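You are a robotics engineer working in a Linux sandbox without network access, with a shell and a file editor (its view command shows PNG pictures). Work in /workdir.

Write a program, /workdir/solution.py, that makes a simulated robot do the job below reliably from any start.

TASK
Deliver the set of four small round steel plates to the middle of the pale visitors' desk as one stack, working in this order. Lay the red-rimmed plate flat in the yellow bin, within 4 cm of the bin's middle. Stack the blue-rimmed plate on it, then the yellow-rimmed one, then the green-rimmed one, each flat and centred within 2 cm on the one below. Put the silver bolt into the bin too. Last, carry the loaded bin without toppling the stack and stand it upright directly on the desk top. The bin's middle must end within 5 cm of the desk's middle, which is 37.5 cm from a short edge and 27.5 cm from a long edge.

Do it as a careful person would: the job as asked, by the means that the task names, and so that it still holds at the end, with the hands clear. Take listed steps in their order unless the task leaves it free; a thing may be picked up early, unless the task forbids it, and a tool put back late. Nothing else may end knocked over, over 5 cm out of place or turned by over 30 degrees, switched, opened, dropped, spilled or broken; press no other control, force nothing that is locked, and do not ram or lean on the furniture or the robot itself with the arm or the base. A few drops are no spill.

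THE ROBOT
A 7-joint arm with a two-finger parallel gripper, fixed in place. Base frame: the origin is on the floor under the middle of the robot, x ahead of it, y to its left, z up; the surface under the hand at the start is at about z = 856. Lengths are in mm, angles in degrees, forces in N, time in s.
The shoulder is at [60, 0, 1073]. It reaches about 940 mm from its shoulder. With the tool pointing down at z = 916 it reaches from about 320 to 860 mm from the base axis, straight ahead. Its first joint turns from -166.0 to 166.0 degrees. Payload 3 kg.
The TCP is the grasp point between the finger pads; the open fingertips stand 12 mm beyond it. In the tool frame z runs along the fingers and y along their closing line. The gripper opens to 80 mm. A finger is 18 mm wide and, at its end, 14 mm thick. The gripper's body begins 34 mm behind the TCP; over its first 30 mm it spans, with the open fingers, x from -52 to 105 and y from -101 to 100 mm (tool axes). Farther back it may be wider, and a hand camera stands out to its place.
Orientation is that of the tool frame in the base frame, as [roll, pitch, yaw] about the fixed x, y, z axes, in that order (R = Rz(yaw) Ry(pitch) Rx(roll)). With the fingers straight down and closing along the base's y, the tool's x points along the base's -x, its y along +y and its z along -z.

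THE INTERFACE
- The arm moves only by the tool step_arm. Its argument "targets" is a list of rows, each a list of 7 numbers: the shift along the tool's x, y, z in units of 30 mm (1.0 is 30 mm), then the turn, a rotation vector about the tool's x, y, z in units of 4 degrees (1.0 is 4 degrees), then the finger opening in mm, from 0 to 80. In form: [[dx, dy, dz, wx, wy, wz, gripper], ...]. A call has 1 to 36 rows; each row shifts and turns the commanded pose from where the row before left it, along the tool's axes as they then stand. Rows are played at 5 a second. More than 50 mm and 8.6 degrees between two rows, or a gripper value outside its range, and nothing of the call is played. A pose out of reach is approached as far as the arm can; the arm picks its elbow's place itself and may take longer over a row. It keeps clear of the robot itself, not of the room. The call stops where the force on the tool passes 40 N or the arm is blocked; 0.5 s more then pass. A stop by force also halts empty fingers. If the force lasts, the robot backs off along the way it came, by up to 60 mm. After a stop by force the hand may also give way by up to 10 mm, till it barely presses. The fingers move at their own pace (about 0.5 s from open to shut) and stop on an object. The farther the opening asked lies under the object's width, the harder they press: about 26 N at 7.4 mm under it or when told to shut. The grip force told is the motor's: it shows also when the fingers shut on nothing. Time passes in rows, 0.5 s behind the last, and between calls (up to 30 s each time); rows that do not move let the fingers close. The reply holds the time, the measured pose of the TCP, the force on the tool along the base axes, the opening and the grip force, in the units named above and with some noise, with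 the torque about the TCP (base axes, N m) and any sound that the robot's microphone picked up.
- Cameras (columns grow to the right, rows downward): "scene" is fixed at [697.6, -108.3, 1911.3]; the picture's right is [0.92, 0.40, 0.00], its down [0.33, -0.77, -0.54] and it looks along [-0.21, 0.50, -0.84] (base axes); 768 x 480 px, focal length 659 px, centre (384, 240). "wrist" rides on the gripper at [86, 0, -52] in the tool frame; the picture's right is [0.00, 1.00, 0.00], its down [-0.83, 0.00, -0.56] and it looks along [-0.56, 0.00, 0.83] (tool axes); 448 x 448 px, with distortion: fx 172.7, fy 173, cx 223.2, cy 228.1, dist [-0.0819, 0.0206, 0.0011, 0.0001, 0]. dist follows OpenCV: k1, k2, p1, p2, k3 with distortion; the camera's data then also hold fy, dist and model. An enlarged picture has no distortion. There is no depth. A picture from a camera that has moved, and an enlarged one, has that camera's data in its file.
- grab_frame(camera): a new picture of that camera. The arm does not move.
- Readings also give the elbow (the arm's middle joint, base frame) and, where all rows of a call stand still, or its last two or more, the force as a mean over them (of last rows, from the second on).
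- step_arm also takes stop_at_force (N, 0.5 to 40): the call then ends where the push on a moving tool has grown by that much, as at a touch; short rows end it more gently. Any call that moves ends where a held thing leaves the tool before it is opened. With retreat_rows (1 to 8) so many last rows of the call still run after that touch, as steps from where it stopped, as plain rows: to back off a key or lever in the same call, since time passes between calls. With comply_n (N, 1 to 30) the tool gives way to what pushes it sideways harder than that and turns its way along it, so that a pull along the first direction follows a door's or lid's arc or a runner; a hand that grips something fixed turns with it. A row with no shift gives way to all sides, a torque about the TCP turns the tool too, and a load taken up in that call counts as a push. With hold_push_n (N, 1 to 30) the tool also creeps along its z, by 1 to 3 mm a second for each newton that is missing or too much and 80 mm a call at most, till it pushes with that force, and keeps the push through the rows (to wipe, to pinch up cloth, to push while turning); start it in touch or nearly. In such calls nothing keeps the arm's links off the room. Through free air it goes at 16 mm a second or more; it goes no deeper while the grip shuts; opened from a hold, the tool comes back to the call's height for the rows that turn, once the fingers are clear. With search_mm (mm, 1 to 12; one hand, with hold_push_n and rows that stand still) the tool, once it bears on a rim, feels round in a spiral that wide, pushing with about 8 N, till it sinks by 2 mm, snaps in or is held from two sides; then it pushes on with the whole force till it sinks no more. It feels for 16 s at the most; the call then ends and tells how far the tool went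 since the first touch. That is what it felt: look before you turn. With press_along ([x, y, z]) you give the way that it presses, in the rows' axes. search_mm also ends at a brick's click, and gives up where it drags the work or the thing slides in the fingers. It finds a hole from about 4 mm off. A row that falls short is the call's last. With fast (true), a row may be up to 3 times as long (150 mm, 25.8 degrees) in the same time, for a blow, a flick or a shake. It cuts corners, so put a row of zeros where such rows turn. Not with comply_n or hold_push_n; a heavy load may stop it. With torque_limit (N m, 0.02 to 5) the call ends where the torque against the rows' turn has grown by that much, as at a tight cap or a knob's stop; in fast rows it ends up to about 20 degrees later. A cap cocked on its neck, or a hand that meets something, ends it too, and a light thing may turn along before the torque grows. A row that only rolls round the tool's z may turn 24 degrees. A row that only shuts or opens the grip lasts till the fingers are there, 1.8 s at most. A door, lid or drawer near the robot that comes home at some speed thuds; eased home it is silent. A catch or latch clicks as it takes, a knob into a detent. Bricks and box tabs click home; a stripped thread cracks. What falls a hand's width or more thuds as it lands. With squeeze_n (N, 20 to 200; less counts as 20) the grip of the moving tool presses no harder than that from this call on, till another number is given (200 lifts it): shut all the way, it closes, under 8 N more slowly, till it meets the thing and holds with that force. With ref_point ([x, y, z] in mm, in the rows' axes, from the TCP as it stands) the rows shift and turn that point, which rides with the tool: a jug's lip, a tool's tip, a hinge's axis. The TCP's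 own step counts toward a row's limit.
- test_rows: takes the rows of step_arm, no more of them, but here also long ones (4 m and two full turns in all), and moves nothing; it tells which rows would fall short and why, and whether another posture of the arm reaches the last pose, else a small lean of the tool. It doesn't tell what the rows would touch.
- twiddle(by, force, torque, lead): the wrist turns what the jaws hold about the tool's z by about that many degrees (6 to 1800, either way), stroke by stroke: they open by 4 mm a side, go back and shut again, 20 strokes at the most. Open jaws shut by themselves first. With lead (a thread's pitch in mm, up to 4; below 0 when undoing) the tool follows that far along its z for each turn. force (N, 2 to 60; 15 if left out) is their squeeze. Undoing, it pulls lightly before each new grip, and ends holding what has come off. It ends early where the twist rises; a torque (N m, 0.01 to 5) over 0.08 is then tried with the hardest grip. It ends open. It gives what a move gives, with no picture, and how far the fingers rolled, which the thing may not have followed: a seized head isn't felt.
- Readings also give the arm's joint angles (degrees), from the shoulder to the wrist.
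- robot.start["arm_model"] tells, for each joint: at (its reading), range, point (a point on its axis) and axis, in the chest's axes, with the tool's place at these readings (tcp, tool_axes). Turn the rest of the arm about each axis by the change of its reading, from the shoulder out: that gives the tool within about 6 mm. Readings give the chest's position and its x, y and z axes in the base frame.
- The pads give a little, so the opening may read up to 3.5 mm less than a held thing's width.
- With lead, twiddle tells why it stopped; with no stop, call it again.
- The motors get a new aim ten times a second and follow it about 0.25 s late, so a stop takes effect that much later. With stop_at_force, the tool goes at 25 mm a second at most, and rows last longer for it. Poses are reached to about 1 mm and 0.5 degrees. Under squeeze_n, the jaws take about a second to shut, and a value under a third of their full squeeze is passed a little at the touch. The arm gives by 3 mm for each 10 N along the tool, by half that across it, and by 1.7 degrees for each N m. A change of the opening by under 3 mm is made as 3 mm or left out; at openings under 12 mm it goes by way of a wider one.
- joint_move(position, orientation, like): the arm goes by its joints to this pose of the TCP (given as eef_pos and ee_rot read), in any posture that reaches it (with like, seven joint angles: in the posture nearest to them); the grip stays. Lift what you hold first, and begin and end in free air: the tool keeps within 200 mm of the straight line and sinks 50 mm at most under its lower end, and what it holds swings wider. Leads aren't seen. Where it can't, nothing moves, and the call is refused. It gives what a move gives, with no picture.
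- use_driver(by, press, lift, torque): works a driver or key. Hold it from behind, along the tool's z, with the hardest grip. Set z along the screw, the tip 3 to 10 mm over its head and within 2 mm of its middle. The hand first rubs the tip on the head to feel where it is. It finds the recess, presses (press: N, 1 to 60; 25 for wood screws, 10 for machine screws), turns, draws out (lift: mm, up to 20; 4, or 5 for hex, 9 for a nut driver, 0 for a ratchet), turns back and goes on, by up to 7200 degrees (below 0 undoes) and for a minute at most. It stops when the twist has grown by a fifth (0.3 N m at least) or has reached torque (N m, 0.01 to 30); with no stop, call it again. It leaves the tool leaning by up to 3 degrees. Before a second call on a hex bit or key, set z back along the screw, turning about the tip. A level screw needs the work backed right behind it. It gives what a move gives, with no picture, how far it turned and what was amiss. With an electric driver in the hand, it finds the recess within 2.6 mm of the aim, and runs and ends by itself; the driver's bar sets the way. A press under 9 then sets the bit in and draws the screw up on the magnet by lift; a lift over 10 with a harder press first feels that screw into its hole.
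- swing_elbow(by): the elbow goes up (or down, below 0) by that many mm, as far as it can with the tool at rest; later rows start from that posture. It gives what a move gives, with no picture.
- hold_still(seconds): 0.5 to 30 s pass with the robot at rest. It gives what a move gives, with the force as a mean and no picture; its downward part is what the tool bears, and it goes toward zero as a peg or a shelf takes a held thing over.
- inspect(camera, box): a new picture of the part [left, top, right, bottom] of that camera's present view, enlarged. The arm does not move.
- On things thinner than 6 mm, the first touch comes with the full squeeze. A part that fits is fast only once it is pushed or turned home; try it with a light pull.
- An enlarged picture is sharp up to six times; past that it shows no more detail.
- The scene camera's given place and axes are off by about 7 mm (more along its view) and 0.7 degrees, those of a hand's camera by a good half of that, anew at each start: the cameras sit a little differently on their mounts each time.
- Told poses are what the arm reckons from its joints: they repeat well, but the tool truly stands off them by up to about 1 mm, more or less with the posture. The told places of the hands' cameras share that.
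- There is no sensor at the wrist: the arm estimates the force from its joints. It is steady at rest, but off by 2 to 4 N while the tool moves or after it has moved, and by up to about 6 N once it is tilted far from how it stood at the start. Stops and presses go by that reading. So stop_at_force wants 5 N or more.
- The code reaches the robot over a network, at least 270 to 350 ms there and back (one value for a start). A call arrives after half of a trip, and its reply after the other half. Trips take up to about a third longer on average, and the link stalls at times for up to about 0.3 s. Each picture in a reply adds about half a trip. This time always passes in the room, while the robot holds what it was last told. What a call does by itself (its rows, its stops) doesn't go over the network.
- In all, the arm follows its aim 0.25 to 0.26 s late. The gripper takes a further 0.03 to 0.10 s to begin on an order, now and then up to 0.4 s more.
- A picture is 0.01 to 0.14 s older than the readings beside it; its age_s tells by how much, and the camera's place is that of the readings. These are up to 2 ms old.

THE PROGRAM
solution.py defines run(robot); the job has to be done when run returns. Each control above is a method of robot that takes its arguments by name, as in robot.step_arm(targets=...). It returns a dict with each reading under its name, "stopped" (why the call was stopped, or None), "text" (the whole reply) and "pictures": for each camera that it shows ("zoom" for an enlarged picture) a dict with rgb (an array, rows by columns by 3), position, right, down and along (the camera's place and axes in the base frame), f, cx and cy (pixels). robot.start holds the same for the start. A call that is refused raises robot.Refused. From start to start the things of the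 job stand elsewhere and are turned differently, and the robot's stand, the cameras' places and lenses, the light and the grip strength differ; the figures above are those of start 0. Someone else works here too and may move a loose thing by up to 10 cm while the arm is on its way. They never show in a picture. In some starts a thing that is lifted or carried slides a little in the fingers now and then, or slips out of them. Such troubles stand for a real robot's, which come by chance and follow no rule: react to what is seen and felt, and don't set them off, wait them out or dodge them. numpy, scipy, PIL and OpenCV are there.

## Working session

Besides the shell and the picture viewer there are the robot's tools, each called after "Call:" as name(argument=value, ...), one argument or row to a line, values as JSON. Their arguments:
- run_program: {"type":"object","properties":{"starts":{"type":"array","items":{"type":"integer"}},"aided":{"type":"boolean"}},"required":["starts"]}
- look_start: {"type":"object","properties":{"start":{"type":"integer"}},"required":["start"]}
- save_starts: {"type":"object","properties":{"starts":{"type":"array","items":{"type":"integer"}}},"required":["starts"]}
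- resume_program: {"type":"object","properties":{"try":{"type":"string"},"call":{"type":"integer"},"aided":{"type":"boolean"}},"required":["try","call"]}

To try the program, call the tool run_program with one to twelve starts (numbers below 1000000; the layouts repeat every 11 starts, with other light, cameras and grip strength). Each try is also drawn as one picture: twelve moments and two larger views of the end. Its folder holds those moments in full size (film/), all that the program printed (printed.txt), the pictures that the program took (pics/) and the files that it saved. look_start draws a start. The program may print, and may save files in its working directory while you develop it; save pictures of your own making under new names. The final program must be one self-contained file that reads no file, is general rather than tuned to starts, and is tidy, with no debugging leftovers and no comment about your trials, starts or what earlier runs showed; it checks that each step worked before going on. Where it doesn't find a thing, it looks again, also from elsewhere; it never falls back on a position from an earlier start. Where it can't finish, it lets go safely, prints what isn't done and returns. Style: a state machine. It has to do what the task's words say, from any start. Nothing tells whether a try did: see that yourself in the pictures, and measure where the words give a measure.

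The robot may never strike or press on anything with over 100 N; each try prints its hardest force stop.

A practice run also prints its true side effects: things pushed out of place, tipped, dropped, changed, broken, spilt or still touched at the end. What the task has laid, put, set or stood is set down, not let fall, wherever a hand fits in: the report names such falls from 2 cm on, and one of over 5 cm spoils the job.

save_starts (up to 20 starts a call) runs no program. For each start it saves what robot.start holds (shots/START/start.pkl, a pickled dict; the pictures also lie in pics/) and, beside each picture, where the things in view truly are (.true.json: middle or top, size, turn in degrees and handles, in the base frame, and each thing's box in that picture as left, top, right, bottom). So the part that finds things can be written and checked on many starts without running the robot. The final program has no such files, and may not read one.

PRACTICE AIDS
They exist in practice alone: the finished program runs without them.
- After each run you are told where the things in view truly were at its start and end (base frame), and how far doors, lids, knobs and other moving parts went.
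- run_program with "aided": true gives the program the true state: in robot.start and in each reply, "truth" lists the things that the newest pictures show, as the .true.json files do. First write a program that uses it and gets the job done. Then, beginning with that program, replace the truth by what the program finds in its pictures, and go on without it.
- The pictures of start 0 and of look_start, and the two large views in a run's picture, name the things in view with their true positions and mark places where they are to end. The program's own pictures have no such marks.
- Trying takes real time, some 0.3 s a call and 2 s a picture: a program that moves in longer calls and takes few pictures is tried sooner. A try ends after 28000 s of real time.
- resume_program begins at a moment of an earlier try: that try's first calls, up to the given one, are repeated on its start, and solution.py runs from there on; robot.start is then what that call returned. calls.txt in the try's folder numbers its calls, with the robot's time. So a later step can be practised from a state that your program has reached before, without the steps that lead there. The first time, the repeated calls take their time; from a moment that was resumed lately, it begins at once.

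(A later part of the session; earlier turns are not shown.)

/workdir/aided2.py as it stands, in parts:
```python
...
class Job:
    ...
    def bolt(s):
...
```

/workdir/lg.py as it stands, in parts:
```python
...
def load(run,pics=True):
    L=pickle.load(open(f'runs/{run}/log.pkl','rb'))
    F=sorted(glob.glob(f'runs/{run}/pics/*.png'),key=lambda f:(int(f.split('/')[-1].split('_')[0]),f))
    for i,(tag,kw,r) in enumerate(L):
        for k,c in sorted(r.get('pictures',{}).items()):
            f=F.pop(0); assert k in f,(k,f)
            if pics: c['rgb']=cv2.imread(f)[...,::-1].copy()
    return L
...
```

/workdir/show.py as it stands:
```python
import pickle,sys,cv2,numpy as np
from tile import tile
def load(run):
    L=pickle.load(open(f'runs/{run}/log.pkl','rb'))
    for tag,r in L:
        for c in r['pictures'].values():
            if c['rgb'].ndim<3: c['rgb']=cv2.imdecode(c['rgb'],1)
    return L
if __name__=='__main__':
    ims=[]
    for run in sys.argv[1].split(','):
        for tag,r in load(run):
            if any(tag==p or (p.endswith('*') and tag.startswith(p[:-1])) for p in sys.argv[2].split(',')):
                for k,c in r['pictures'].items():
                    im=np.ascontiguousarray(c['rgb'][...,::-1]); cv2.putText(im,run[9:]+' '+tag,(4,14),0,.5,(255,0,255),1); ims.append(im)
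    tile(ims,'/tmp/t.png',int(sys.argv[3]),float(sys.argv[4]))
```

```bash
cd /workdir && cat src/e_job.py; cat harness.py build.sh ed.py
```

```text
# ---------------------------------------------------------------- the job

class State(Enum):
    """Each state is the method of Job with that name, which returns the next state."""
    FIND_DESK = "find_desk"
    SURVEY = "survey"
    DECIDE = "decide"
    SEARCH = "search"
    APPROACH = "approach"
    GRIP = "grip"
    CARRY = "carry"
    SET_DOWN = "set_down"
    INSPECT = "inspect"
    GRIP_BIN = "grip_bin"
    CARRY_BIN = "carry_bin"
    RECOVER = "recover"
    GIVE_UP = "give_up"
    END = "end"


class Job:
    # x, y and height from the desk's middle, yaw from the desk's, and pitch
    SURVEY_POSES = ((-110, 0, 340, 180, 0), (0, -130, 300, 270, -10), (70, 0, 260, 330, -25), (-70, 110, 320, 120, 0))
    MOST_VISITS = 12   # of one state for one thing

    def __init__(self, robot):
        self.arm = Arm(robot)
        self.desk = self.tray = self.scale = self.clutter = None
        self.things = {}       # where the plates and the bolt were last known to be
        self.unsure = []       # which of them have to be looked for
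        self.laid = []         # which of them have been set down in their places
        self.name = "desk"     # what is being worked on
        self.holding = False
        self.blocked = False   # the held thing didn't get to its place
        self.lean = 0          # of the hand on the thing
        self.aim = None        # the pose to grip at or to let go at
        self.target = None     # where the held thing is to lie
        self.visits = Counter()

    def run(self):
        state = State.FIND_DESK
        while state is not State.END:
            self.visits[state, self.name] += 1
            if self.visits[state, self.name] > self.MOST_VISITS:
                state = State.GIVE_UP
            try:
                state = getattr(self, state.value)()
            except Trouble as trouble:
                print(f"{state.value} ({self.name}): {trouble}")
                state = State.END if state is State.GIVE_UP else State.RECOVER
        self.report()

    # ---- what is known

    def in_bin(self, thing):
        return (np.abs(self.tray.local(thing.origin)[:2]) < [98, 73]).all()

    def ground(self, thing):
        return self.tray.origin[2] + BIN_FLOOR if self.in_bin(thing) else DESK_Z

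    def stack(self):
        return [name for name in self.laid if name in COLOURS]

    def waiting(self):
        return [name for name in (*COLOURS, "bolt") if name not in self.laid]

    def strays(self):
        """Plates that lie in the bin but are no part of the stack."""
        return [name for name in COLOURS if name not in self.laid and name in self.things and self.in_bin(self.things[name])]

    def delivered(self):
        return apart(self.tray.origin, self.desk.origin) < 25 and self.tray.origin[2] == DESK_Z

    def points(self, but=(), above=0.0):
        """Points on all that stands on the desk."""
        parts = [kind_of(name).points @ thing.axes.T + thing.origin for name, thing in self.things.items() if name not in but]
        points = np.vstack(parts + [self.scale, self.clutter] + [self.tray.at(BIN_POINTS)] * ("bin" not in but))
        return points[points[:, 2] > above]

    def move_bin_to(self, tray):
        """Note a new place of the bin; what lies in it has gone along."""
        if tray.tilt < 4:
            level = min(DESK_Z, DESK_Z + SCALE_HEIGHT, key=lambda z: abs(z - tray.origin[2]))
            tray = Thing(at_height(tray.origin, level), turned(tray.yaw))
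        for name, thing in self.things.items():
            if self.tray and self.in_bin(thing):
                self.things[name] = Thing(tray.at(self.tray.local(thing.origin)), tray.axes @ self.tray.axes.T @ thing.axes)
        self.tray = tray

    def settled(self, plate):
        """A measured plate, laid flat on the ground or on other plates where it nearly is."""
        ground = self.ground(plate)
        level = ground + PLATE_HEIGHT * max(0, round((plate.origin[2] - ground + 1) / PLATE_HEIGHT))
        return Thing(at_height(plate.origin, level), np.eye(3)) if plate.tilt < 7 else plate

    # ---- looking

    def viewpoint(self, point, yaw):
        place = at_height(point, TRAVEL_Z) + 35 * unit(yaw)
        place -= max(0, self.desk.local(place)[0] - DESK_HALF[0] + 75) * self.desk.axes[:, 0]
        return hand_pose(place, yaw)

    def look_from(self, point, yaws):
        """Whole and enlarged pictures of a point from some sides."""
        views = []
        for yaw in yaws:
            self.arm.travel(self.viewpoint(point, yaw))
            views += self.arm.look_closely(point)
        return views[::2], views[1::2]

    def look_round(self, point):
        return self.look_from(point, bearing(point - SHOULDER) + np.array([115, 230, 345]))

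    def look_over_desk(self, attempt):
        """Pictures of the whole desk, from other places at each attempt."""
        views = []
        for x, y, height, yaw, pitch in self.SURVEY_POSES:
            place = self.desk.at([x, y, height]) + 40 * (attempt > 1) * unit(140 * attempt)
            self.arm.travel(hand_pose(place, self.desk.yaw + yaw, pitch))
            views.append(self.arm.look())
        return views

    def see_bolt(self, zoom, guess):
        return fit_bolt(zoom.without(self.points(["bolt"], guess[2] + 3)), guess)

    def see_again(self, name):
        """A thing near its last place, from where the hand is."""
        thing = self.things[name]
        if name == "bolt":
            return self.see_bolt(self.arm.look_closely(thing.origin)[1], thing.origin)
        view = self.arm.look()
        plate, support = fit_plate([view], name, thing, ON_LEVEL)
        return plate if support >= 25 else find_plate([view], name, thing, (130, 130), [thing.origin[2]], ON_LEVEL)

    def pick_out_plate(self, views, frame, half):
        plate = find_plate(views, self.name, frame, half, DESK_Z + PLATE_HEIGHT * np.arange(6), ANYHOW)
        if plate is None:
            return None
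        plate, support = fit_plate(self.look_round(plate.origin)[1], self.name, plate, ANYHOW)
        return self.settled(plate) if support >= 45 else None

    def pick_out_bolt(self, views, frame, half):
        for level in (DESK_Z, self.tray.origin[2] + BIN_FLOOR):
            others = self.points(["bolt"], level + 3)
            for guess in bolt_guesses([view.without(others) for view in views], frame, half, level):
                if self.ground(Thing(guess, np.eye(3))) != level:
                    continue
                for yaw in bearing(guess - SHOULDER) + np.array([180, 300]):
                    bolt = self.see_bolt(self.look_from(guess, [yaw])[1][0], guess)
                    if bolt:
                        return bolt
        return None

    # ---- choosing poses

    def grips(self, thing):
        """Ways to take the thing in hand, as (cost, pose, yaw, lean)."""
        if self.name == "bolt":
            yaws = [(thing.yaw + side + skew, abs(skew) / 3) for side in (0, 180) for skew in (0, -15, 15, -30, 30, -42, 42)]
            leans, final = (0, 15, -15, 25, -25, -32, -38), self.tray.yaw + 270
        else:
            yaws = [(self.tray.yaw + turn, 0) for turn in range(0, 360, 10)]
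            leans, final = (0, 12, -12, 22, -22), self.tray.yaw + 90
        options = []
        for (yaw, cost), lean in itertools.product(yaws, leans):
            pose = grip_pose(kind_of(self.name), thing, yaw, lean)
            cost += abs(pose[5] - hand_pose(self.tray.origin, final)[5]) / 40 + (12 + abs(lean) / 3) * (lean != 0)
            options.append((cost, pose, yaw, lean))
        return options

    def places_in_bin(self):
        """Ways to lay the held thing in its place, as (cost, pose, place)."""
        if self.name == "bolt":
            places = [(drop / 2, self.tray.at([x, y, BIN_FLOOR + drop]), 270 + turn) for x, y, drop, turn in
                      itertools.product(range(-64, -44, 4), range(-38, -18, 4), (0, 4), (-20, -10, 0, 10, 20))]
        else:
            place = self.things[self.stack()[-1]].at(PLATE_HEIGHT * UP) if self.stack() else self.tray.at(STACK_PLACE)
            places = [(abs(turn) / 2, place, 90 + turn) for turn in (0, -8, 8, -16, 16)]
        return [self.way_to_lay(cost, place, self.tray.yaw + turn) for cost, place, turn in places]

    def free_places(self):
        """Ways to put the held thing aside on the desk, where it is easy to take."""
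        here = self.arm.pose
        spots = plan_grid(self.desk, DESK_HALF - 100, 25, DESK_Z).reshape(-1, 3)
        room = apart(self.points([self.name], DESK_Z + 8)[::5, None], spots).min(0)
        return [self.way_to_lay(apart(spot, here[:3]) / 40 + max(0, 150 - free) / 5 + abs(turn) / 30, spot, here[5] + turn)
                for spot, free in zip(spots, room) for turn in (0, -45, 45)
                if free > 55 and overreach(hand_pose(spot + 100 * UP, 0)) < -10]

    def way_to_lay(self, cost, place, yaw):
        thing = Thing(place, turned(yaw))
        return cost, grip_pose(kind_of(self.name), thing, yaw, self.lean), thing

    def wall_grip(self, tray):
        return grip_pose(replace(PLATE, tips=-12), Thing(tray.at(WALL_GRIP), tray.axes), tray.yaw + 180, 0)

    # ---- the states

    def find_desk(self):
        start = self.arm.robot.start["pictures"]
        views = [self.arm.view(start["wrist"]), View(start["scene"], Calibration())]
        self.desk = find_desk(views)
        for side in (115, 230, 345):
            if self.desk is None:
                here = self.arm.pose[:3]
                self.arm.travel(hand_pose(here, bearing(here - SHOULDER) + side))
                views.append(self.arm.look())
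                self.desk = find_desk([views[1], views[-1]])
        return State.SURVEY if self.desk else State.GIVE_UP

    def survey(self):
        """See the whole desk, and learn the camera's error from what the views have in common."""
        views = self.look_over_desk(self.visits[State.SURVEY, self.name])
        desk = find_desk(views)
        if desk is None:
            return State.SURVEY
        self.desk = desk
        balance_colours(views, desk)
        fit_outlines(views, [(desk, OUTLINES["desk"], UPRIGHT)], (30, 20, 12, 8, 5))
        plates = {name: find_plate(views, name, desk, DESK_HALF, [DESK_Z], ON_LEVEL) for name in COLOURS if name not in self.laid}
        plates = {name: plate for name, plate in plates.items() if plate}
        models = [(desk, OUTLINES["desk"], UPRIGHT)] + [(plate, OUTLINES[name], ON_LEVEL) for name, plate in plates.items()]
        fit_outlines(views, models, (8, 6, 4, 3, 2, 2), calibrate=True)
        tray = find_bin(views, desk)
        if tray is None:
            return State.SURVEY
        self.move_bin_to(tray)
        self.things.update(plates)
        if self.scale is None:
            self.scale = self.tray.at(SCALE_POINTS)
        self.clutter = np.empty((0, 3))
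        self.clutter = find_clutter(views, desk, self.points())
        if "bolt" not in self.things:
            bolt = self.pick_out_bolt(views, desk, DESK_HALF)
            self.things.update({"bolt": bolt} if bolt else {})
        self.unsure += [name for name in self.waiting() if name not in self.things]
        return State.INSPECT

    def decide(self):
        if self.unsure:
            self.name = self.unsure[0]
            return State.SEARCH
        if self.waiting():
            self.name = max(self.strays(), key=lambda name: self.things[name].origin[2], default=self.waiting()[0])
            return State.APPROACH
        self.name = "bin"
        return State.END if self.delivered() else State.GRIP_BIN

    def search(self):
        """Look for a thing from several sides: round its last place, then all over the desk."""
        pick_out = self.pick_out_bolt if self.name == "bolt" else self.pick_out_plate
        last, attempt = self.things.get(self.name), self.visits[State.SEARCH, self.name]
        found = last and pick_out(self.look_round(last.origin)[0], last, (150, 150))
        found = found or pick_out(self.look_over_desk(attempt + 1), self.desk, DESK_HALF)
        if found is None:
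            return State.SEARCH
        self.things[self.name] = found
        self.unsure = [name for name in self.unsure if name != self.name]
        return State.INSPECT

    def approach(self):
        """Come down over the thing in stages, and see at each that it is still there."""
        kind, thing = kind_of(self.name), self.things[self.name]
        option = Room(self.desk, self.points([self.name])).choose(self.grips(thing), hand_boxes(kind.opening))
        if option is None and self.name == "bolt" and self.in_bin(thing):
            self.laid.append("bolt")
            return State.DECIDE
        if option is None:
            raise Trouble("there is no room for the hand")
        _, self.aim, yaw, self.lean = option
        normal = thing.axes[:, 2]
        self.arm.travel(np.r_[at_height(self.aim[:3] + 60 * normal, TRAVEL_Z), self.aim[3:]])
        for height in (60, 14, 0):
            seen = self.see_again(self.name)
            if seen is None:
                raise Trouble("it isn't where it was")
            self.things[self.name] = seen
            if apart(seen.origin, thing.origin) > 7:
                return State.APPROACH
            self.aim = grip_pose(kind, seen, yaw, self.lean)
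            if height:
                self.arm.move(shifted(self.aim, height * normal), opening=kind.opening, step=height / 2 + 10)
        return State.GRIP

    def grip(self):
        self.arm.feel_to(self.aim, slack=3.5)
        self.arm.set_fingers(0)
        self.check_grip(kind_of(self.name).widths)
        self.holding, self.blocked = True, False
        return State.CARRY

    def check_grip(self, widths):
        if not widths[0] < self.arm.gap < widths[1]:
            raise Slipped(f"the fingers are {self.arm.gap:.0f} mm apart")

    def carry(self):
        """Bring the held thing over its place or, if it can't go there yet, over a free spot."""
        kind = kind_of(self.name)
        load = tool_frame(grip_pose(kind, Thing(np.zeros(3), np.eye(3)), 0, self.lean)).local(kind.points)
        boxes = np.vstack([hand_boxes(kind.release), np.c_[load.min(0), load.max(0)][None]])
        option = None
        if self.name == self.waiting()[0] and self.strays() in ([], [self.name]) and self.lean == 0 and not self.blocked:
            options = self.places_in_bin()
            level = min(place.origin[2] for *_, place in options)
            option = Room(self.desk, self.points([self.name], level + 2)).choose(options, boxes)
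        room = Room(self.desk, self.points([self.name]))
        option = option or room.choose(self.free_places(), boxes, wanted=20)
        if option is None:
            return State.GIVE_UP
        _, self.aim, self.target = option
        way = room.route(self.arm.pose, self.aim, boxes, self.tray.at(PORCH) if self.in_bin(self.target) else None)
        self.arm.move(*way)
        self.check_grip(kind.widths)
        return State.SET_DOWN

    def set_down(self):
        self.arm.feel_to(shifted(self.aim, -0.5 * UP), slack=6)
        self.check_grip(kind_of(self.name).widths)
        self.arm.set_fingers(kind_of(self.name).release)
        self.holding = False
        self.things[self.name] = Thing(at_height(self.target.origin, self.ground(self.target)), self.target.axes) \
            if self.name == "bolt" else self.target
        if not self.in_bin(self.target):
            return State.DECIDE
        self.laid.append(self.name)
        return State.INSPECT

    def inspect(self):
        """See where the bin is, and whether all that was laid in it lies as it should."""
        views, zooms = self.look_from(self.tray.at(STACK_PLACE) + 20 * UP, self.tray.yaw + np.array([90, 180]))
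        tray, support = fit_bin(views, self.tray, np.array([20, 20, 6, 3, 3, 6]))
        if support < 400:
            return State.SURVEY
        self.move_bin_to(tray)
        for name in self.stack():
            covered = name != self.stack()[-1] or bool(self.strays())
            plate, support = fit_plate(zooms, name, self.things[name], ON_LEVEL, covered)
            if support >= (16 if covered else 30):
                self.things[name] = plate
        while self.stack() and not self.strays() and not self.stack_is_sound(zooms):
            self.doubt(self.stack()[-1])
        if "bolt" in self.laid:
            guess = self.things["bolt"].origin
            bolt = self.see_bolt(self.arm.look_closely(guess)[1], guess)
            if bolt and self.in_bin(bolt):
                self.things["bolt"] = bolt
            else:
                self.doubt("bolt")
        return State.DECIDE

    def stack_is_sound(self, views):
        plates = [self.things[name] for name in self.stack()]
        top, support = fit_plate(views, self.stack()[-1], plates[-1], ANYHOW)
        flat = support >= 30 and top.tilt < 7 and abs(top.origin[2] - plates[-1].origin[2]) < 6
        centred = all(apart(lower.origin, upper.origin) < 12 for lower, upper in zip(plates, plates[1:]))
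        return flat and centred and apart(plates[0].origin, self.tray.origin) < 36

    def doubt(self, name):
        self.laid.remove(name)
        self.unsure.append(name)

    def grip_bin(self):
        pose, normal = self.wall_grip(self.tray), self.tray.axes[:, 2]
        self.arm.travel(np.r_[at_height(pose, TRAVEL_Z), pose[3:]])
        self.arm.move(shifted(pose, 70 * normal), opening=20, step=30)
        tray, support = fit_bin([self.arm.look()], self.tray, UPRIGHT)
        if support < 150 or apart(tray.origin, self.tray.origin) > 7:
            return State.INSPECT
        self.arm.move(shifted(pose, 40 * normal), step=15)
        self.arm.feel_to(pose, slack=3)
        self.arm.set_fingers(0)
        self.check_grip(WALL_WIDTHS)
        self.holding = True
        return State.CARRY_BIN

    def carry_bin(self):
        """Carry the bin slowly and low to the desk's middle, turned so that it and the hand have room there."""
        load = tool_frame(self.wall_grip(self.tray)).local(self.tray.at(BIN_POINTS))
        boxes = np.vstack([hand_boxes(20), np.c_[load.min(0), load.max(0)][None]])
        places = [(abs(turn) / 4 + shift / 2, Thing(self.desk.origin + shift * unit(side), turned(self.tray.yaw + turn)))
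                  for turn in range(-30, 31, 5) for shift, side in [(0, 0)] + [(15, side) for side in range(0, 360, 60)]]
        room = Room(self.desk, self.points([*self.things, "bin"]))
        option = room.choose([(cost, self.wall_grip(place), place) for cost, place in places], boxes, wanted=25)
        if option is None:
            return State.GIVE_UP
        _, goal, place = option
        start, height = self.arm.pose, DESK_Z + SCALE_HEIGHT + WALL_GRIP[2] + 22
        lifted, over = (np.r_[at_height(pose, height), pose[3:]] for pose in (start, goal))
        self.arm.move(lifted, step=3)
        self.check_grip(WALL_WIDTHS)
        self.arm.move(over, step=10, turn=1.5)
        self.arm.move(goal, goal, goal, step=3)
        self.check_grip(WALL_WIDTHS)
        self.arm.set_fingers(20)
        self.holding = False
        self.move_bin_to(place)
        self.arm.move(shifted(goal, 45 * UP), step=10)
        return State.INSPECT

    def recover(self):
        """Put aside what is still held, get the hand clear, and find out how things lie now."""
        if self.holding and self.name != "bin":
            kind = kind_of(self.name)
            if kind.widths[0] < self.arm.gap < kind.widths[1]:
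                self.blocked = True
                return State.CARRY
            self.things[self.name] = Thing(at_height(self.arm.pose, DESK_Z), np.eye(3))
        self.let_go()
        if self.clutter is None:
            return State.SURVEY if self.desk else State.FIND_DESK
        if self.name == "bin":
            return State.SURVEY
        return State.SEARCH if self.name in self.waiting() else State.INSPECT

    def let_go(self):
        """Lower what is held till it rests, open the fingers and take the hand away."""
        if self.holding and self.arm.gap > 1:
            height = WALL_GRIP[2] if self.name == "bin" else kind_of(self.name).tips + 12
            self.arm.feel_to(np.r_[at_height(self.arm.pose, DESK_Z + height), self.arm.pose[3:]], slack=np.inf)
        if self.arm.opening == 0:
            self.arm.set_fingers(min(80, self.arm.gap + 12))
        self.holding = False
        self.arm.rise()

    def give_up(self):
        self.let_go()
        return State.END

    def report(self):
        missing = [f"the {name} isn't in the bin" if name == "bolt" else f"the {name}-rimmed plate isn't stacked"
                   for name in self.waiting()]
        if self.tray is None or not self.delivered():
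            missing.append("the bin doesn't stand at the desk's middle")
        print("Not done: " + "; ".join(missing) if missing else "Done: the loaded bin stands at the desk's middle.")


def run(robot):
    Job(robot).run()


# ======== development only
import pickle, time, traceback
LOG, NOTES = [], []
class Recorder:
    def __init__(s, robot): s.r = robot; s.start = robot.start; s.Refused = robot.Refused; LOG.append(('start', {}, robot.start)); s.tag = ''
    def __getattr__(s, n):
        def call(**kw):
            r = getattr(s.r, n)(**kw); LOG.append((n + ':' + s.tag, kw, r)); return r
        return call
def _spy(name, fmt):
    f = globals()[name]
    def g(*a, **k):
        r = f(*a, **k); NOTES.append('    %s %s' % (name, fmt(a, r))); return r
    globals()[name] = g
def _t(t): return None if t is None else (t.origin.round(1).tolist(), round(t.yaw), round(float(t.tilt), 1))
_spy('fit_plate', lambda a, r: (a[1], len(a[0]), _t(r[0]), r[1]))
_spy('fit_bin', lambda a, r: (len(a[0]), _t(r[0]), r[1]))
_spy('fit_bolt', lambda a, r: _t(r))
_spy('bolt_guesses', lambda a, r: np.round(r).tolist())
def run(robot):
    rec = Recorder(robot); job = Job(rec); seq = []
    for st in State:
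        if st is State.END: continue
        def w(st=st, f=getattr(job, st.value)):
            rec.tag = st.value + '_' + job.name; t0 = time.process_time()
            NOTES.append('%6.1f call %d %s %s pose %s gap %.1f' % (job.arm.reading['time'], len(LOG) - 1, st.value, job.name, job.arm.pose.round().astype(int).tolist(), job.arm.gap))
            if st.value in ('search', 'survey', 'give_up'): seq.append(st.value + ':' + job.name)
            try: return f()
            except Trouble as e: NOTES.append('  TROUBLE %s at %s' % (e, job.arm.pose.round().astype(int).tolist())); raise
        setattr(job, st.value, w)
    globals().get('HOOK', lambda j: 0)(job)
    try: job.run(); print(round(job.arm.reading['time']), 's', *seq[1:])
    except Exception: print(traceback.format_exc()[-900:])
    finally:
        open('notes.txt', 'w').write('\n'.join(NOTES))
        if True:
            for tag, kw, r in LOG:
                for c in r.get('pictures', {}).values(): c['rgb'] = None
            pickle.dump(LOG, open('log.pkl', 'wb'))
#!/bin/bash
# build.sh final | dev [hook]
cat src/*.py > solution.py
if [ "$1" = dev ]; then cat harness.py $2 >> solution.py; fi
python -c "import solution"; wc -l solution.py
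def ed(f,*pairs):
    p='src/'+[x for x in __import__('os').listdir('src') if x.startswith(f)][0]; s=open(p).read()
    for a,b in zip(pairs[::2],pairs[1::2]):
        assert s.count(a)==1,(s.count(a),a); s=s.replace(a,b)
    open(p,'w').write(s)
```

```bash
cd /workdir && cat t8.py boltdata.py lg.py replay.py; ls runs; ls runs/* | head -60
```

```text
from replay import *
import pickle
m=module('solution.py'); out,surv=pickle.load(open('/tmp/bolt.pkl','rb'))
def un(p):
    c=m.Calibration(); c.mount,c.gains=p[1:3]; return m.View(p[0],c,m.Thing(p[3],p[4]),p[5])
if __name__=='__main__':
  ims=[]
  for tag,p,t in out:
    v=un(p); B=m.Thing(np.array(t['centre'],float),m.turned(t['yaw'])); g=m.plan_grid(B,(40,14),.2,t['centre'][2]-1)
    im=v.sample(v.picture['rgb'],g)[0]; grey=np.log(im.mean(2)+25)[130:320,50:90]; F=np.abs(np.fft.rfft((grey-grey.mean(0))*np.hanning(190)[:,None],1024,axis=0)).mean(1)/47; f=np.fft.rfftfreq(1024,.2); k=(F*(f>.35)).argmax()
    if 'hover' in tag or 'loaded' in tag: print(tag,round(1/f[k],2),round(F[k],3),round(v.focal/np.linalg.norm(B.origin-v.position),1),end=' | ')
    ims.append(np.ascontiguousarray(im.transpose(1,0,2)[...,::-1]).astype(np.uint8))
  tile(ims[:48],'/tmp/t.png',6,.75)
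# cache: plan-view crops of zooms, with truth
import sys,pickle,json,glob,numpy as np,cv2
from show import load
from replay import module
m=module('runs/012_start1/solution.py')
RUNS=sorted([r[5:] for r in glob.glob('runs/008*')+glob.glob('runs/010*')],key=lambda r:int(r.split('start')[1]))
def mk(r,cal):
    e=r['read']; ro,p,y=e['ee_rot']; return list(r['pictures'].values())[0],cal,m.tool_frame(m.hand_pose(e['eef_pos'],y,p,ro)),e['finger_gap']
out=[];surv=[]
for run in RUNS:
    L=load(run); cal=m.Calibration(); S=[r for t,r in L if t.startswith('survey')]; V=[m.View(*mk(r,cal)) for r in S]
    desk=m.find_desk(V); m.balance_colours(V,desk); m.fit_outlines(V,[(desk,m.OUTLINES['desk'],m.UPRIGHT)],(30,20,12,8,5))
    P={c:m.find_plate(V,c,desk,m.DESK_HALF,[856.],m.ON_LEVEL) for c in m.COLOURS}
    m.fit_outlines(V,[(desk,m.OUTLINES['desk'],m.UPRIGHT)]+[(p,m.OUTLINES[c],m.ON_LEVEL) for c,p in P.items()],(8,6,4,3,2,2),True)
    b=m.find_bin(V,desk); b=m.Thing(m.at_height(b.origin,875),m.turned(b.yaw)); known=np.vstack([b.at(m.BIN_POINTS),b.at(m.SCALE_POINTS)]+[p.at(m.PLATE.points) for p in P.values()])
    pack=lambda a:(a[0],a[1].mount,a[1].gains,a[2].origin,a[2].axes,a[3])
    surv.append((run,[pack(mk(r,cal)) for r in S],desk.origin,desk.axes,known,m.find_clutter(V,desk,known),S[-1]['T']))
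    for tag,r in L:
        if tag.endswith('zoom') and ('bolt' in tag or tag.startswith(('loaded','end'))): out.append((run[9:]+' '+tag,pack(mk(r,cal)),r['T']['bolt']))
pickle.dump((out,surv),open('/tmp/bolt.pkl','wb'))
import glob,pickle,sys,cv2,numpy as np
from tile import tile
def load(run,pics=True):
    L=pickle.load(open(f'runs/{run}/log.pkl','rb'))
    F=sorted(glob.glob(f'runs/{run}/pics/*.png'),key=lambda f:(int(f.split('/')[-1].split('_')[0]),f))
    for i,(tag,kw,r) in enumerate(L):
        for k,c in sorted(r.get('pictures',{}).items()):
            f=F.pop(0); assert k in f,(k,f)
            if pics: c['rgb']=cv2.imread(f)[...,::-1].copy()
    return L
if __name__=='__main__':
    # lg.py run calls|prefix cols scale
    ims=[]
    for run in sys.argv[1].split(','):
        for i,(tag,kw,r) in enumerate(load(run)):
            if any((p.isdigit() and int(p)==i) or ('-' in p and int(p.split('-')[0])<=i<=int(p.split('-')[1])) or tag.startswith(p) for p in sys.argv[2].split(',')):
                for k,c in r.get('pictures',{}).items():
                    im=cv2.resize(np.ascontiguousarray(c['rgb'][...,::-1]),(448,448),interpolation=cv2.INTER_AREA); cv2.putText(im,'%s %d %s'%(run[9:],i,tag.split(':')[-1]),(4,14),0,.5,(255,0,255),1); ims.append(im)
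    tile(ims,'/tmp/t.png',int(sys.argv[3]),float(sys.argv[4]))
import sys,numpy as np,cv2,importlib.util
from lg import load
from tile import tile
np.set_printoptions(suppress=True,linewidth=200,precision=1)
class Stop(BaseException): pass
def module(path):
    src=open(path).read().split('# ======== development only')[0]
    import types; m=types.ModuleType('m'); sys.modules['m']=m; exec(compile(src,path,'exec'),m.__dict__); return m
class Fake:
    class Refused(Exception): pass
    def __init__(s,L,n): s.L=L; s.i=0; s.n=n; s.start=L[0][2]
    def __getattr__(s,name):
        def call(**kw):
            if s.i>=s.n or s.i+1>=len(s.L): raise Stop
            s.i+=1; assert s.L[s.i][0].startswith(name+':'),(s.i,name,s.L[s.i][0]); return s.L[s.i][2]
        return call
def replay(run,n,path=None):
    """the job as it stood after call n"""
    m=module(path or f'runs/{run}/solution.py'); L=load(run); job=m.Job(Fake(L,n)); m.print=lambda *a:0
    try: job.run()
    except Stop: pass
    return m,job,L
def view_at(job,L,i,m):
    r=[x[2] for x in L[:i+1] if 'eef_pos' in x[2]][-1]; ro,p,y=r['ee_rot']
    return m.View(list(L[i][2]['pictures'].values())[-1],job.arm.calibration,m.tool_frame(m.hand_pose(r['eef_pos'],y,p,ro)),r['finger_gap'])
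def truth(L,i,name): return [t for t in L[i][2]['truth'] if t['name']==name]
002_start0
003_start0
004_start0
005_start0
006_start8
007_start0
008_start0
008_start1
008_start2
009_start0
009_start2
010_start10
010_start11
010_start12
010_start13
010_start14
010_start3
010_start4
010_start5
010_start6
010_start7
010_start8
010_start9
011_start0
012_start1
012_start10
012_start2
012_start3
012_start4
012_start5
012_start6
012_start7
012_start8
012_start9
runs/002_start0:
calls.txt
film
film.png
log.pkl
pics
printed.txt
solution.py

runs/003_start0:
calls.txt
film
film.png
log.pkl
pics
printed.txt
solution.py

runs/004_start0:
calls.txt
film
film.png
log.pkl
pics
printed.txt
solution.py

runs/005_start0:
calls.txt
film
film.png
log.pkl
pics
printed.txt
solution.py

runs/006_start8:
calls.txt
film
film.png
log.pkl
pics
printed.txt
solution.py

runs/007_start0:
calls.txt
film
film.png
log.pkl
pics
printed.txt
solution.py

runs/008_start0:
calls.txt
film
film.png
log.pkl
pics
```

View /workdir/start0/pics/000_scene.png

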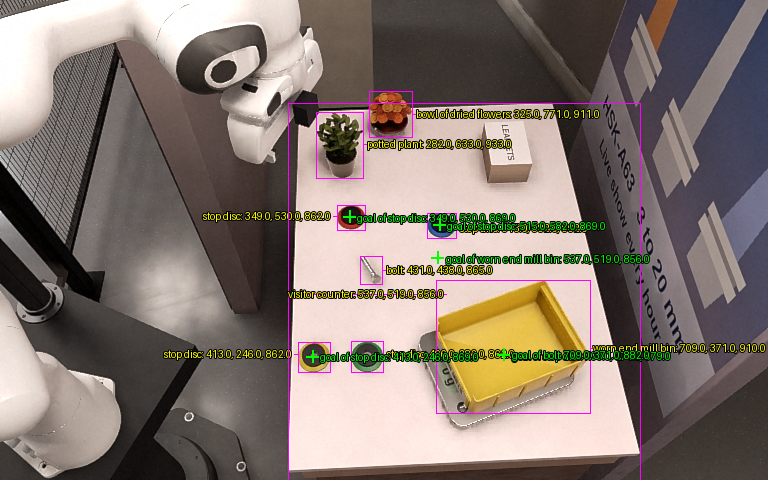

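```bash
cd /workdir && python t8.py | head -c 2500; python - <<'E'
import pickle
out,surv=pickle.load(open('/tmp/bolt.pkl','rb'))
print(len(out)); print([o[0] for o in out]); print(out[0][2])
E
```

```text
1 hoverbolt_zoom 1.51 0.045 3.1 | 1 hoverbolt_zoom 1.55 0.068 3.0 | 1 loaded_zoom 1.49 0.067 3.4 | 2 hoverbolt_zoom 1.47 0.153 2.8 | 2 hoverbolt_zoom 1.47 0.181 3.1 | 2 loaded_zoom 1.53 0.145 3.5 | 4 hoverbolt_zoom 1.53 0.18 3.2 | 4 hoverbolt_zoom 1.47 0.214 3.1 | 4 loaded_zoom 1.53 0.199 3.5 | 5 hoverbolt_zoom 1.48 0.077 3.0 | 5 loaded_zoom 1.53 0.132 3.4 | 6 hoverbolt_zoom 1.58 0.163 2.5 | 6 hoverbolt_zoom 1.56 0.156 3.0 | 6 loaded_zoom 1.49 0.135 3.5 | 7 hoverbolt_zoom 1.47 0.103 3.0 | 7 loaded_zoom 1.53 0.127 3.5 | 8 hoverbolt_zoom 1.49 0.063 3.2 | 8 hoverbolt_zoom 1.47 0.107 3.1 | 8 loaded_zoom 1.53 0.123 3.5 | 10 hoverbolt_zoom 1.47 0.136 3.0 | 10 loaded_zoom 1.53 0.118 3.4 | 11 hoverbolt_zoom 1.47 0.122 3.1 | 11 loaded_zoom 1.53 0.138 3.5 | 12 hoverbolt_zoom 1.49 0.069 3.1 | 12 hoverbolt_zoom 1.55 0.109 3.0 | 12 loaded_zoom 1.49 0.095 3.4 | 13 hoverbolt_zoom 1.47 0.132 2.7 | 13 hoverbolt_zoom 1.47 0.138 3.0 | 13 loaded_zoom 1.53 0.139 3.4 | 14 hoverbolt_zoom 1.53 0.159 3.1 | 60
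['1 hoverbolt_zoom', '1 nearbolt_zoom', '1 hoverbolt_zoom', '1 nearbolt_zoom', '1 loaded_zoom', '1 end_zoom', '2 hoverbolt_zoom', '2 nearbolt_zoom', '2 hoverbolt_zoom', '2 nearbolt_zoom', '2 loaded_zoom', '2 end_zoom', '4 hoverbolt_zoom', '4 nearbolt_zoom', '4 hoverbolt_zoom', '4 nearbolt_zoom', '4 loaded_zoom', '4 end_zoom', '5 hoverbolt_zoom', '5 nearbolt_zoom', '5 loaded_zoom', '5 end_zoom', '6 hoverbolt_zoom', '6 nearbolt_zoom', '6 hoverbolt_zoom', '6 nearbolt_zoom', '6 loaded_zoom', '6 end_zoom', '7 hoverbolt_zoom', '7 nearbolt_zoom', '7 loaded_zoom', '7 end_zoom', '8 hoverbolt_zoom', '8 nearbolt_zoom', '8 hoverbolt_zoom', '8 nearbolt_zoom', '8 loaded_zoom', '8 end_zoom', '10 hoverbolt_zoom', '10 nearbolt_zoom', '10 loaded_zoom', '10 end_zoom', '11 hoverbolt_zoom', '11 nearbolt_zoom', '11 loaded_zoom', '11 end_zoom', '12 hoverbolt_zoom', '12 nearbolt_zoom', '12 hoverbolt_zoom', '12 nearbolt_zoom', '12 loaded_zoom', '12 end_zoom', '13 hoverbolt_zoom', '13 nearbolt_zoom', '13 hoverbolt_zoom', '13 nearbolt_zoom', '13 loaded_zoom', '13 end_zoom', '14 hoverbolt_zoom', '14 nearbolt_zoom']
{'name': 'bolt', 'centre': [693.0, 614.0, 865.0], 'size': [58.0, 20.0, 17.0], 'yaw': -89.0, 'tilt': 0, 'foot_top_z': [856.0, 873.0]}
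```

View /tmp/t.png

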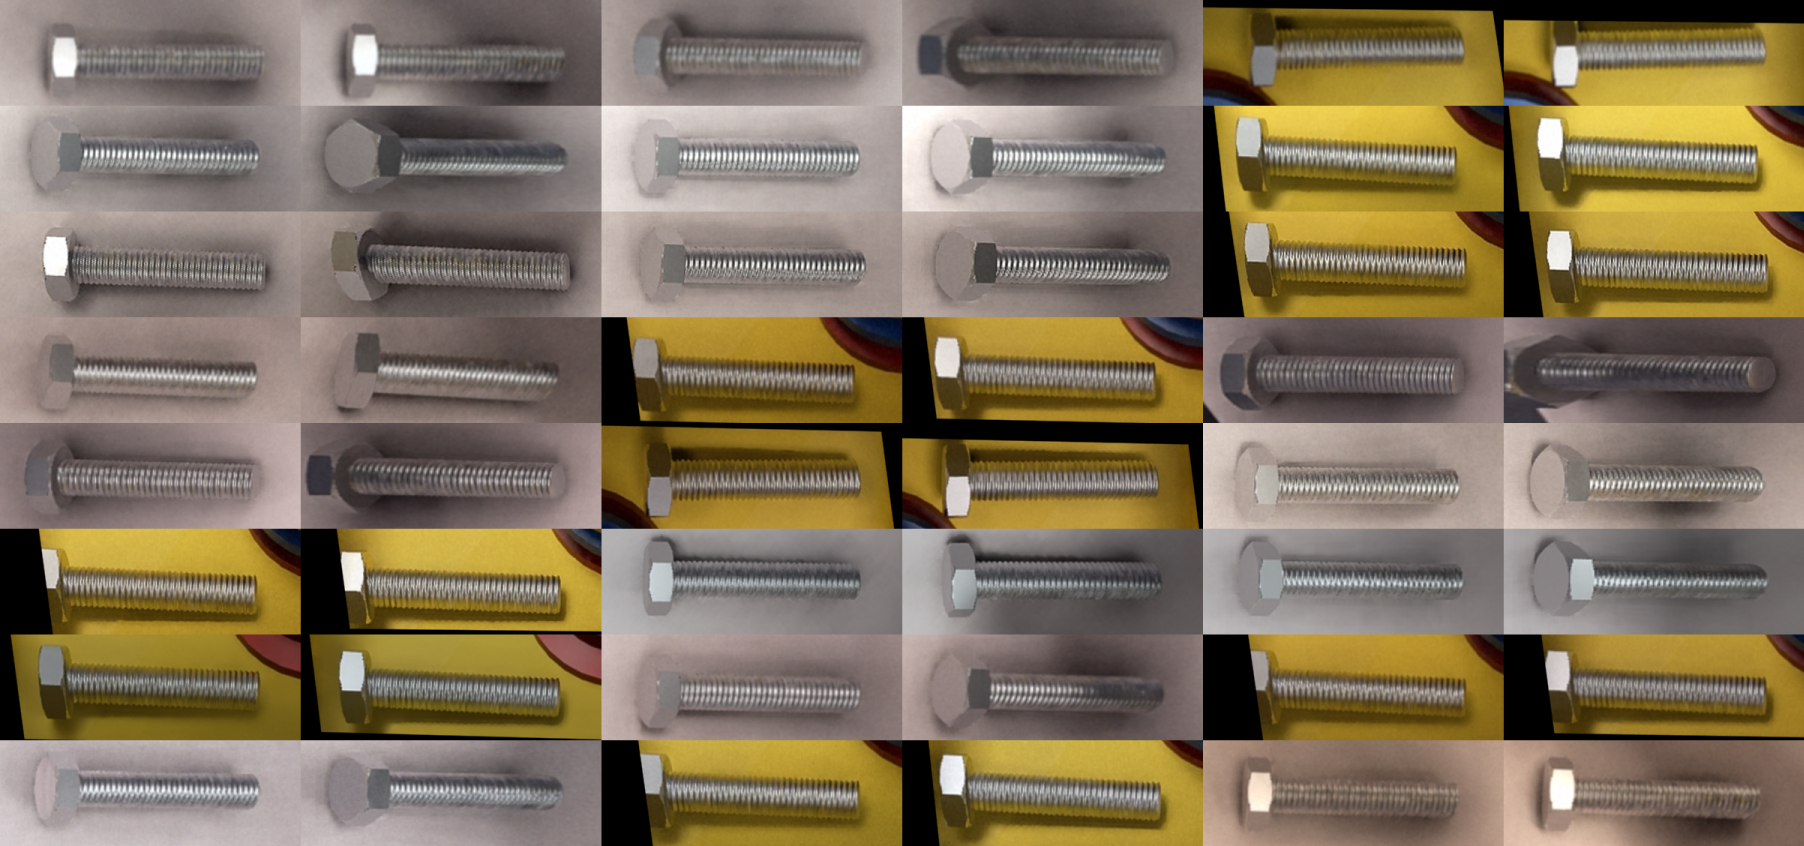

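```bash
cd /workdir && ls runs/012_start1/pics | head -20; ls runs/012_start1/pics | wc -l; cat runs/012_start1/pics/$(ls runs/012_start1/pics | grep zoom | grep json | head -1); grep -n "bolt" runs/012_start1/notes.txt | head -30; grep -n "bolt" runs/012_start8/notes.txt | head -20
```

```text
000_scene.json
000_scene.png
000_wrist.json
000_wrist.png
002_wrist.json
002_wrist.png
005_wrist.json
005_wrist.png
007_wrist.json
007_wrist.png
010_wrist.json
010_wrist.png
013_wrist.json
013_wrist.png
014_zoom.json
014_zoom.png
016_wrist.json
016_wrist.png
017_zoom.json
017_zoom.png
382
{"position": [244.4, 138.1, 1107.7], "right": [-0.6046, 0.7965, 0.0032], "down": [0.6584, 0.4975, 0.5648], "along": [0.4483, 0.3436, -0.8252], "f": 903.3, "cx": 230.5, "cy": 368.9, "age_s": 0.027}19:    bolt_guesses [[340.0, 213.0, 856.0], [495.0, 762.0, 856.0], [694.0, 613.0, 856.0]]
20:    fit_bolt ([341.5, 180.5, 856.0], 117, 0.0)
86: 166.6 call 101 approach bolt pose [616, 311, 1056, 180, 0, 224] gap 80.1
87:    fit_bolt None
89: 170.9 call 104 recover bolt pose [342, 180, 1055, 180, 0, 297] gap 80.1
90: 170.9 call 104 search bolt pose [342, 180, 1055, 180, 0, 297] gap 80.1
91:    bolt_guesses [[232.0, 88.0, 856.0], [346.0, 155.0, 856.0], [286.0, 186.0, 856.0]]
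93: 193.4 call 114 recover bolt pose [210, 79, 1056, 180, 0, 217] gap 80.1
94: 193.4 call 114 search bolt pose [210, 79, 1056, 180, 0, 217] gap 80.1
96: 194.7 call 115 recover bolt pose [227, 100, 1055, 180, 0, 206] gap 80.1
97: 194.7 call 115 search bolt pose [227, 100, 1055, 180, 0, 206] gap 80.1
98:    bolt_guesses [[230.0, 90.0, 856.0], [343.0, 161.0, 856.0], [289.0, 185.0, 856.0]]
100: 213.9 call 125 recover bolt pose [208, 81, 1055, 180, 0, 217] gap 80.1
101: 213.9 call 125 search bolt pose [208, 81, 1055, 180, 0, 217] gap 80.1
103: 215.1 call 126 recover bolt pose [220, 94, 1055, 180, 0, 209] gap 80.1
104: 215.1 call 126 search bolt pose [220, 94, 1055, 180, 0, 209] gap 80.1
105:    bolt_guesses [[232.0, 88.0, 856.0], [287.0, 183.0, 856.0], [343.0, 161.0, 856.0]]
106:    fit_bolt None
107:    fit_bolt None
108:    fit_bolt None
109:    fit_bolt ([310.5, 135.1, 856.0], 168, 0.0)
110: 250.4 call 147 inspect bolt pose [320, 172, 1056, 180, 0, 339] gap 80.1
117: 262.2 call 153 decide bolt pose [617, 309, 1055, 180, 0, 225] gap 80.1
118: 262.2 call 153 approach bolt pose [617, 309, 1055, 180, 0, 225] gap 80.1
120: 262.2 call 153 recover bolt pose [617, 309, 1055, 180, 0, 225] gap 80.1
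121: 262.2 call 153 search bolt pose [617, 309, 1055, 180, 0, 225] gap 80.1
122:    bolt_guesses [[345.0, 130.0, 856.0], [423.0, 37.0, 856.0], [293.0, 16.0, 856.0]]
123:    fit_bolt None
124:    fit_bolt None
125:    fit_bolt ([396.0, 70.1, 856.0], 117, 0.0)
19:    bolt_guesses [[527.0, 728.0, 856.0], [708.0, 566.0, 856.0], [557.0, 667.0, 856.0]]
20:    fit_bolt None
21:    fit_bolt ([556.8, 760.8, 856.0], 120, 0.0)
87: 172.0 call 104 approach bolt pose [704, 224, 1058, 180, 0, 225] gap 80.0
89: 172.0 call 104 recover bolt pose [704, 224, 1058, 180, 0, 225] gap 80.0
90: 172.0 call 104 search bolt pose [704, 224, 1058, 180, 0, 225] gap 80.0
91:    bolt_guesses [[516.0, 737.0, 856.0], [564.0, 779.0, 856.0], [746.0, 728.0, 856.0]]
92:    fit_bolt None
93:    fit_bolt ([559.1, 759.5, 856.0], 117, 0.0)
94: 198.4 call 119 inspect bolt pose [484, 635, 1055, 180, 0, 359] gap 80.0
101: 210.4 call 125 decide bolt pose [705, 223, 1057, 180, 0, 225] gap 80.0
102: 210.4 call 125 approach bolt pose [705, 223, 1057, 180, 0, 225] gap 80.0
104: 210.4 call 125 recover bolt pose [705, 223, 1057, 180, 0, 225] gap 80.0
105: 210.4 call 125 search bolt pose [705, 223, 1057, 180, 0, 225] gap 80.0
106:    bolt_guesses [[516.0, 740.0, 856.0], [562.0, 781.0, 856.0], [529.0, 713.0, 856.0]]
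107:    fit_bolt None
108:    fit_bolt ([559.0, 758.3, 856.0], 117, 0.0)
109: 237.2 call 140 inspect bolt pose [483, 636, 1056, 180, 0, 359] gap 80.0
116: 249.5 call 146 decide bolt pose [705, 222, 1057, 180, 0, 225] gap 80.0
117: 249.5 call 146 approach bolt pose [705, 222, 1057, 180, 0, 225] gap 80.0
```

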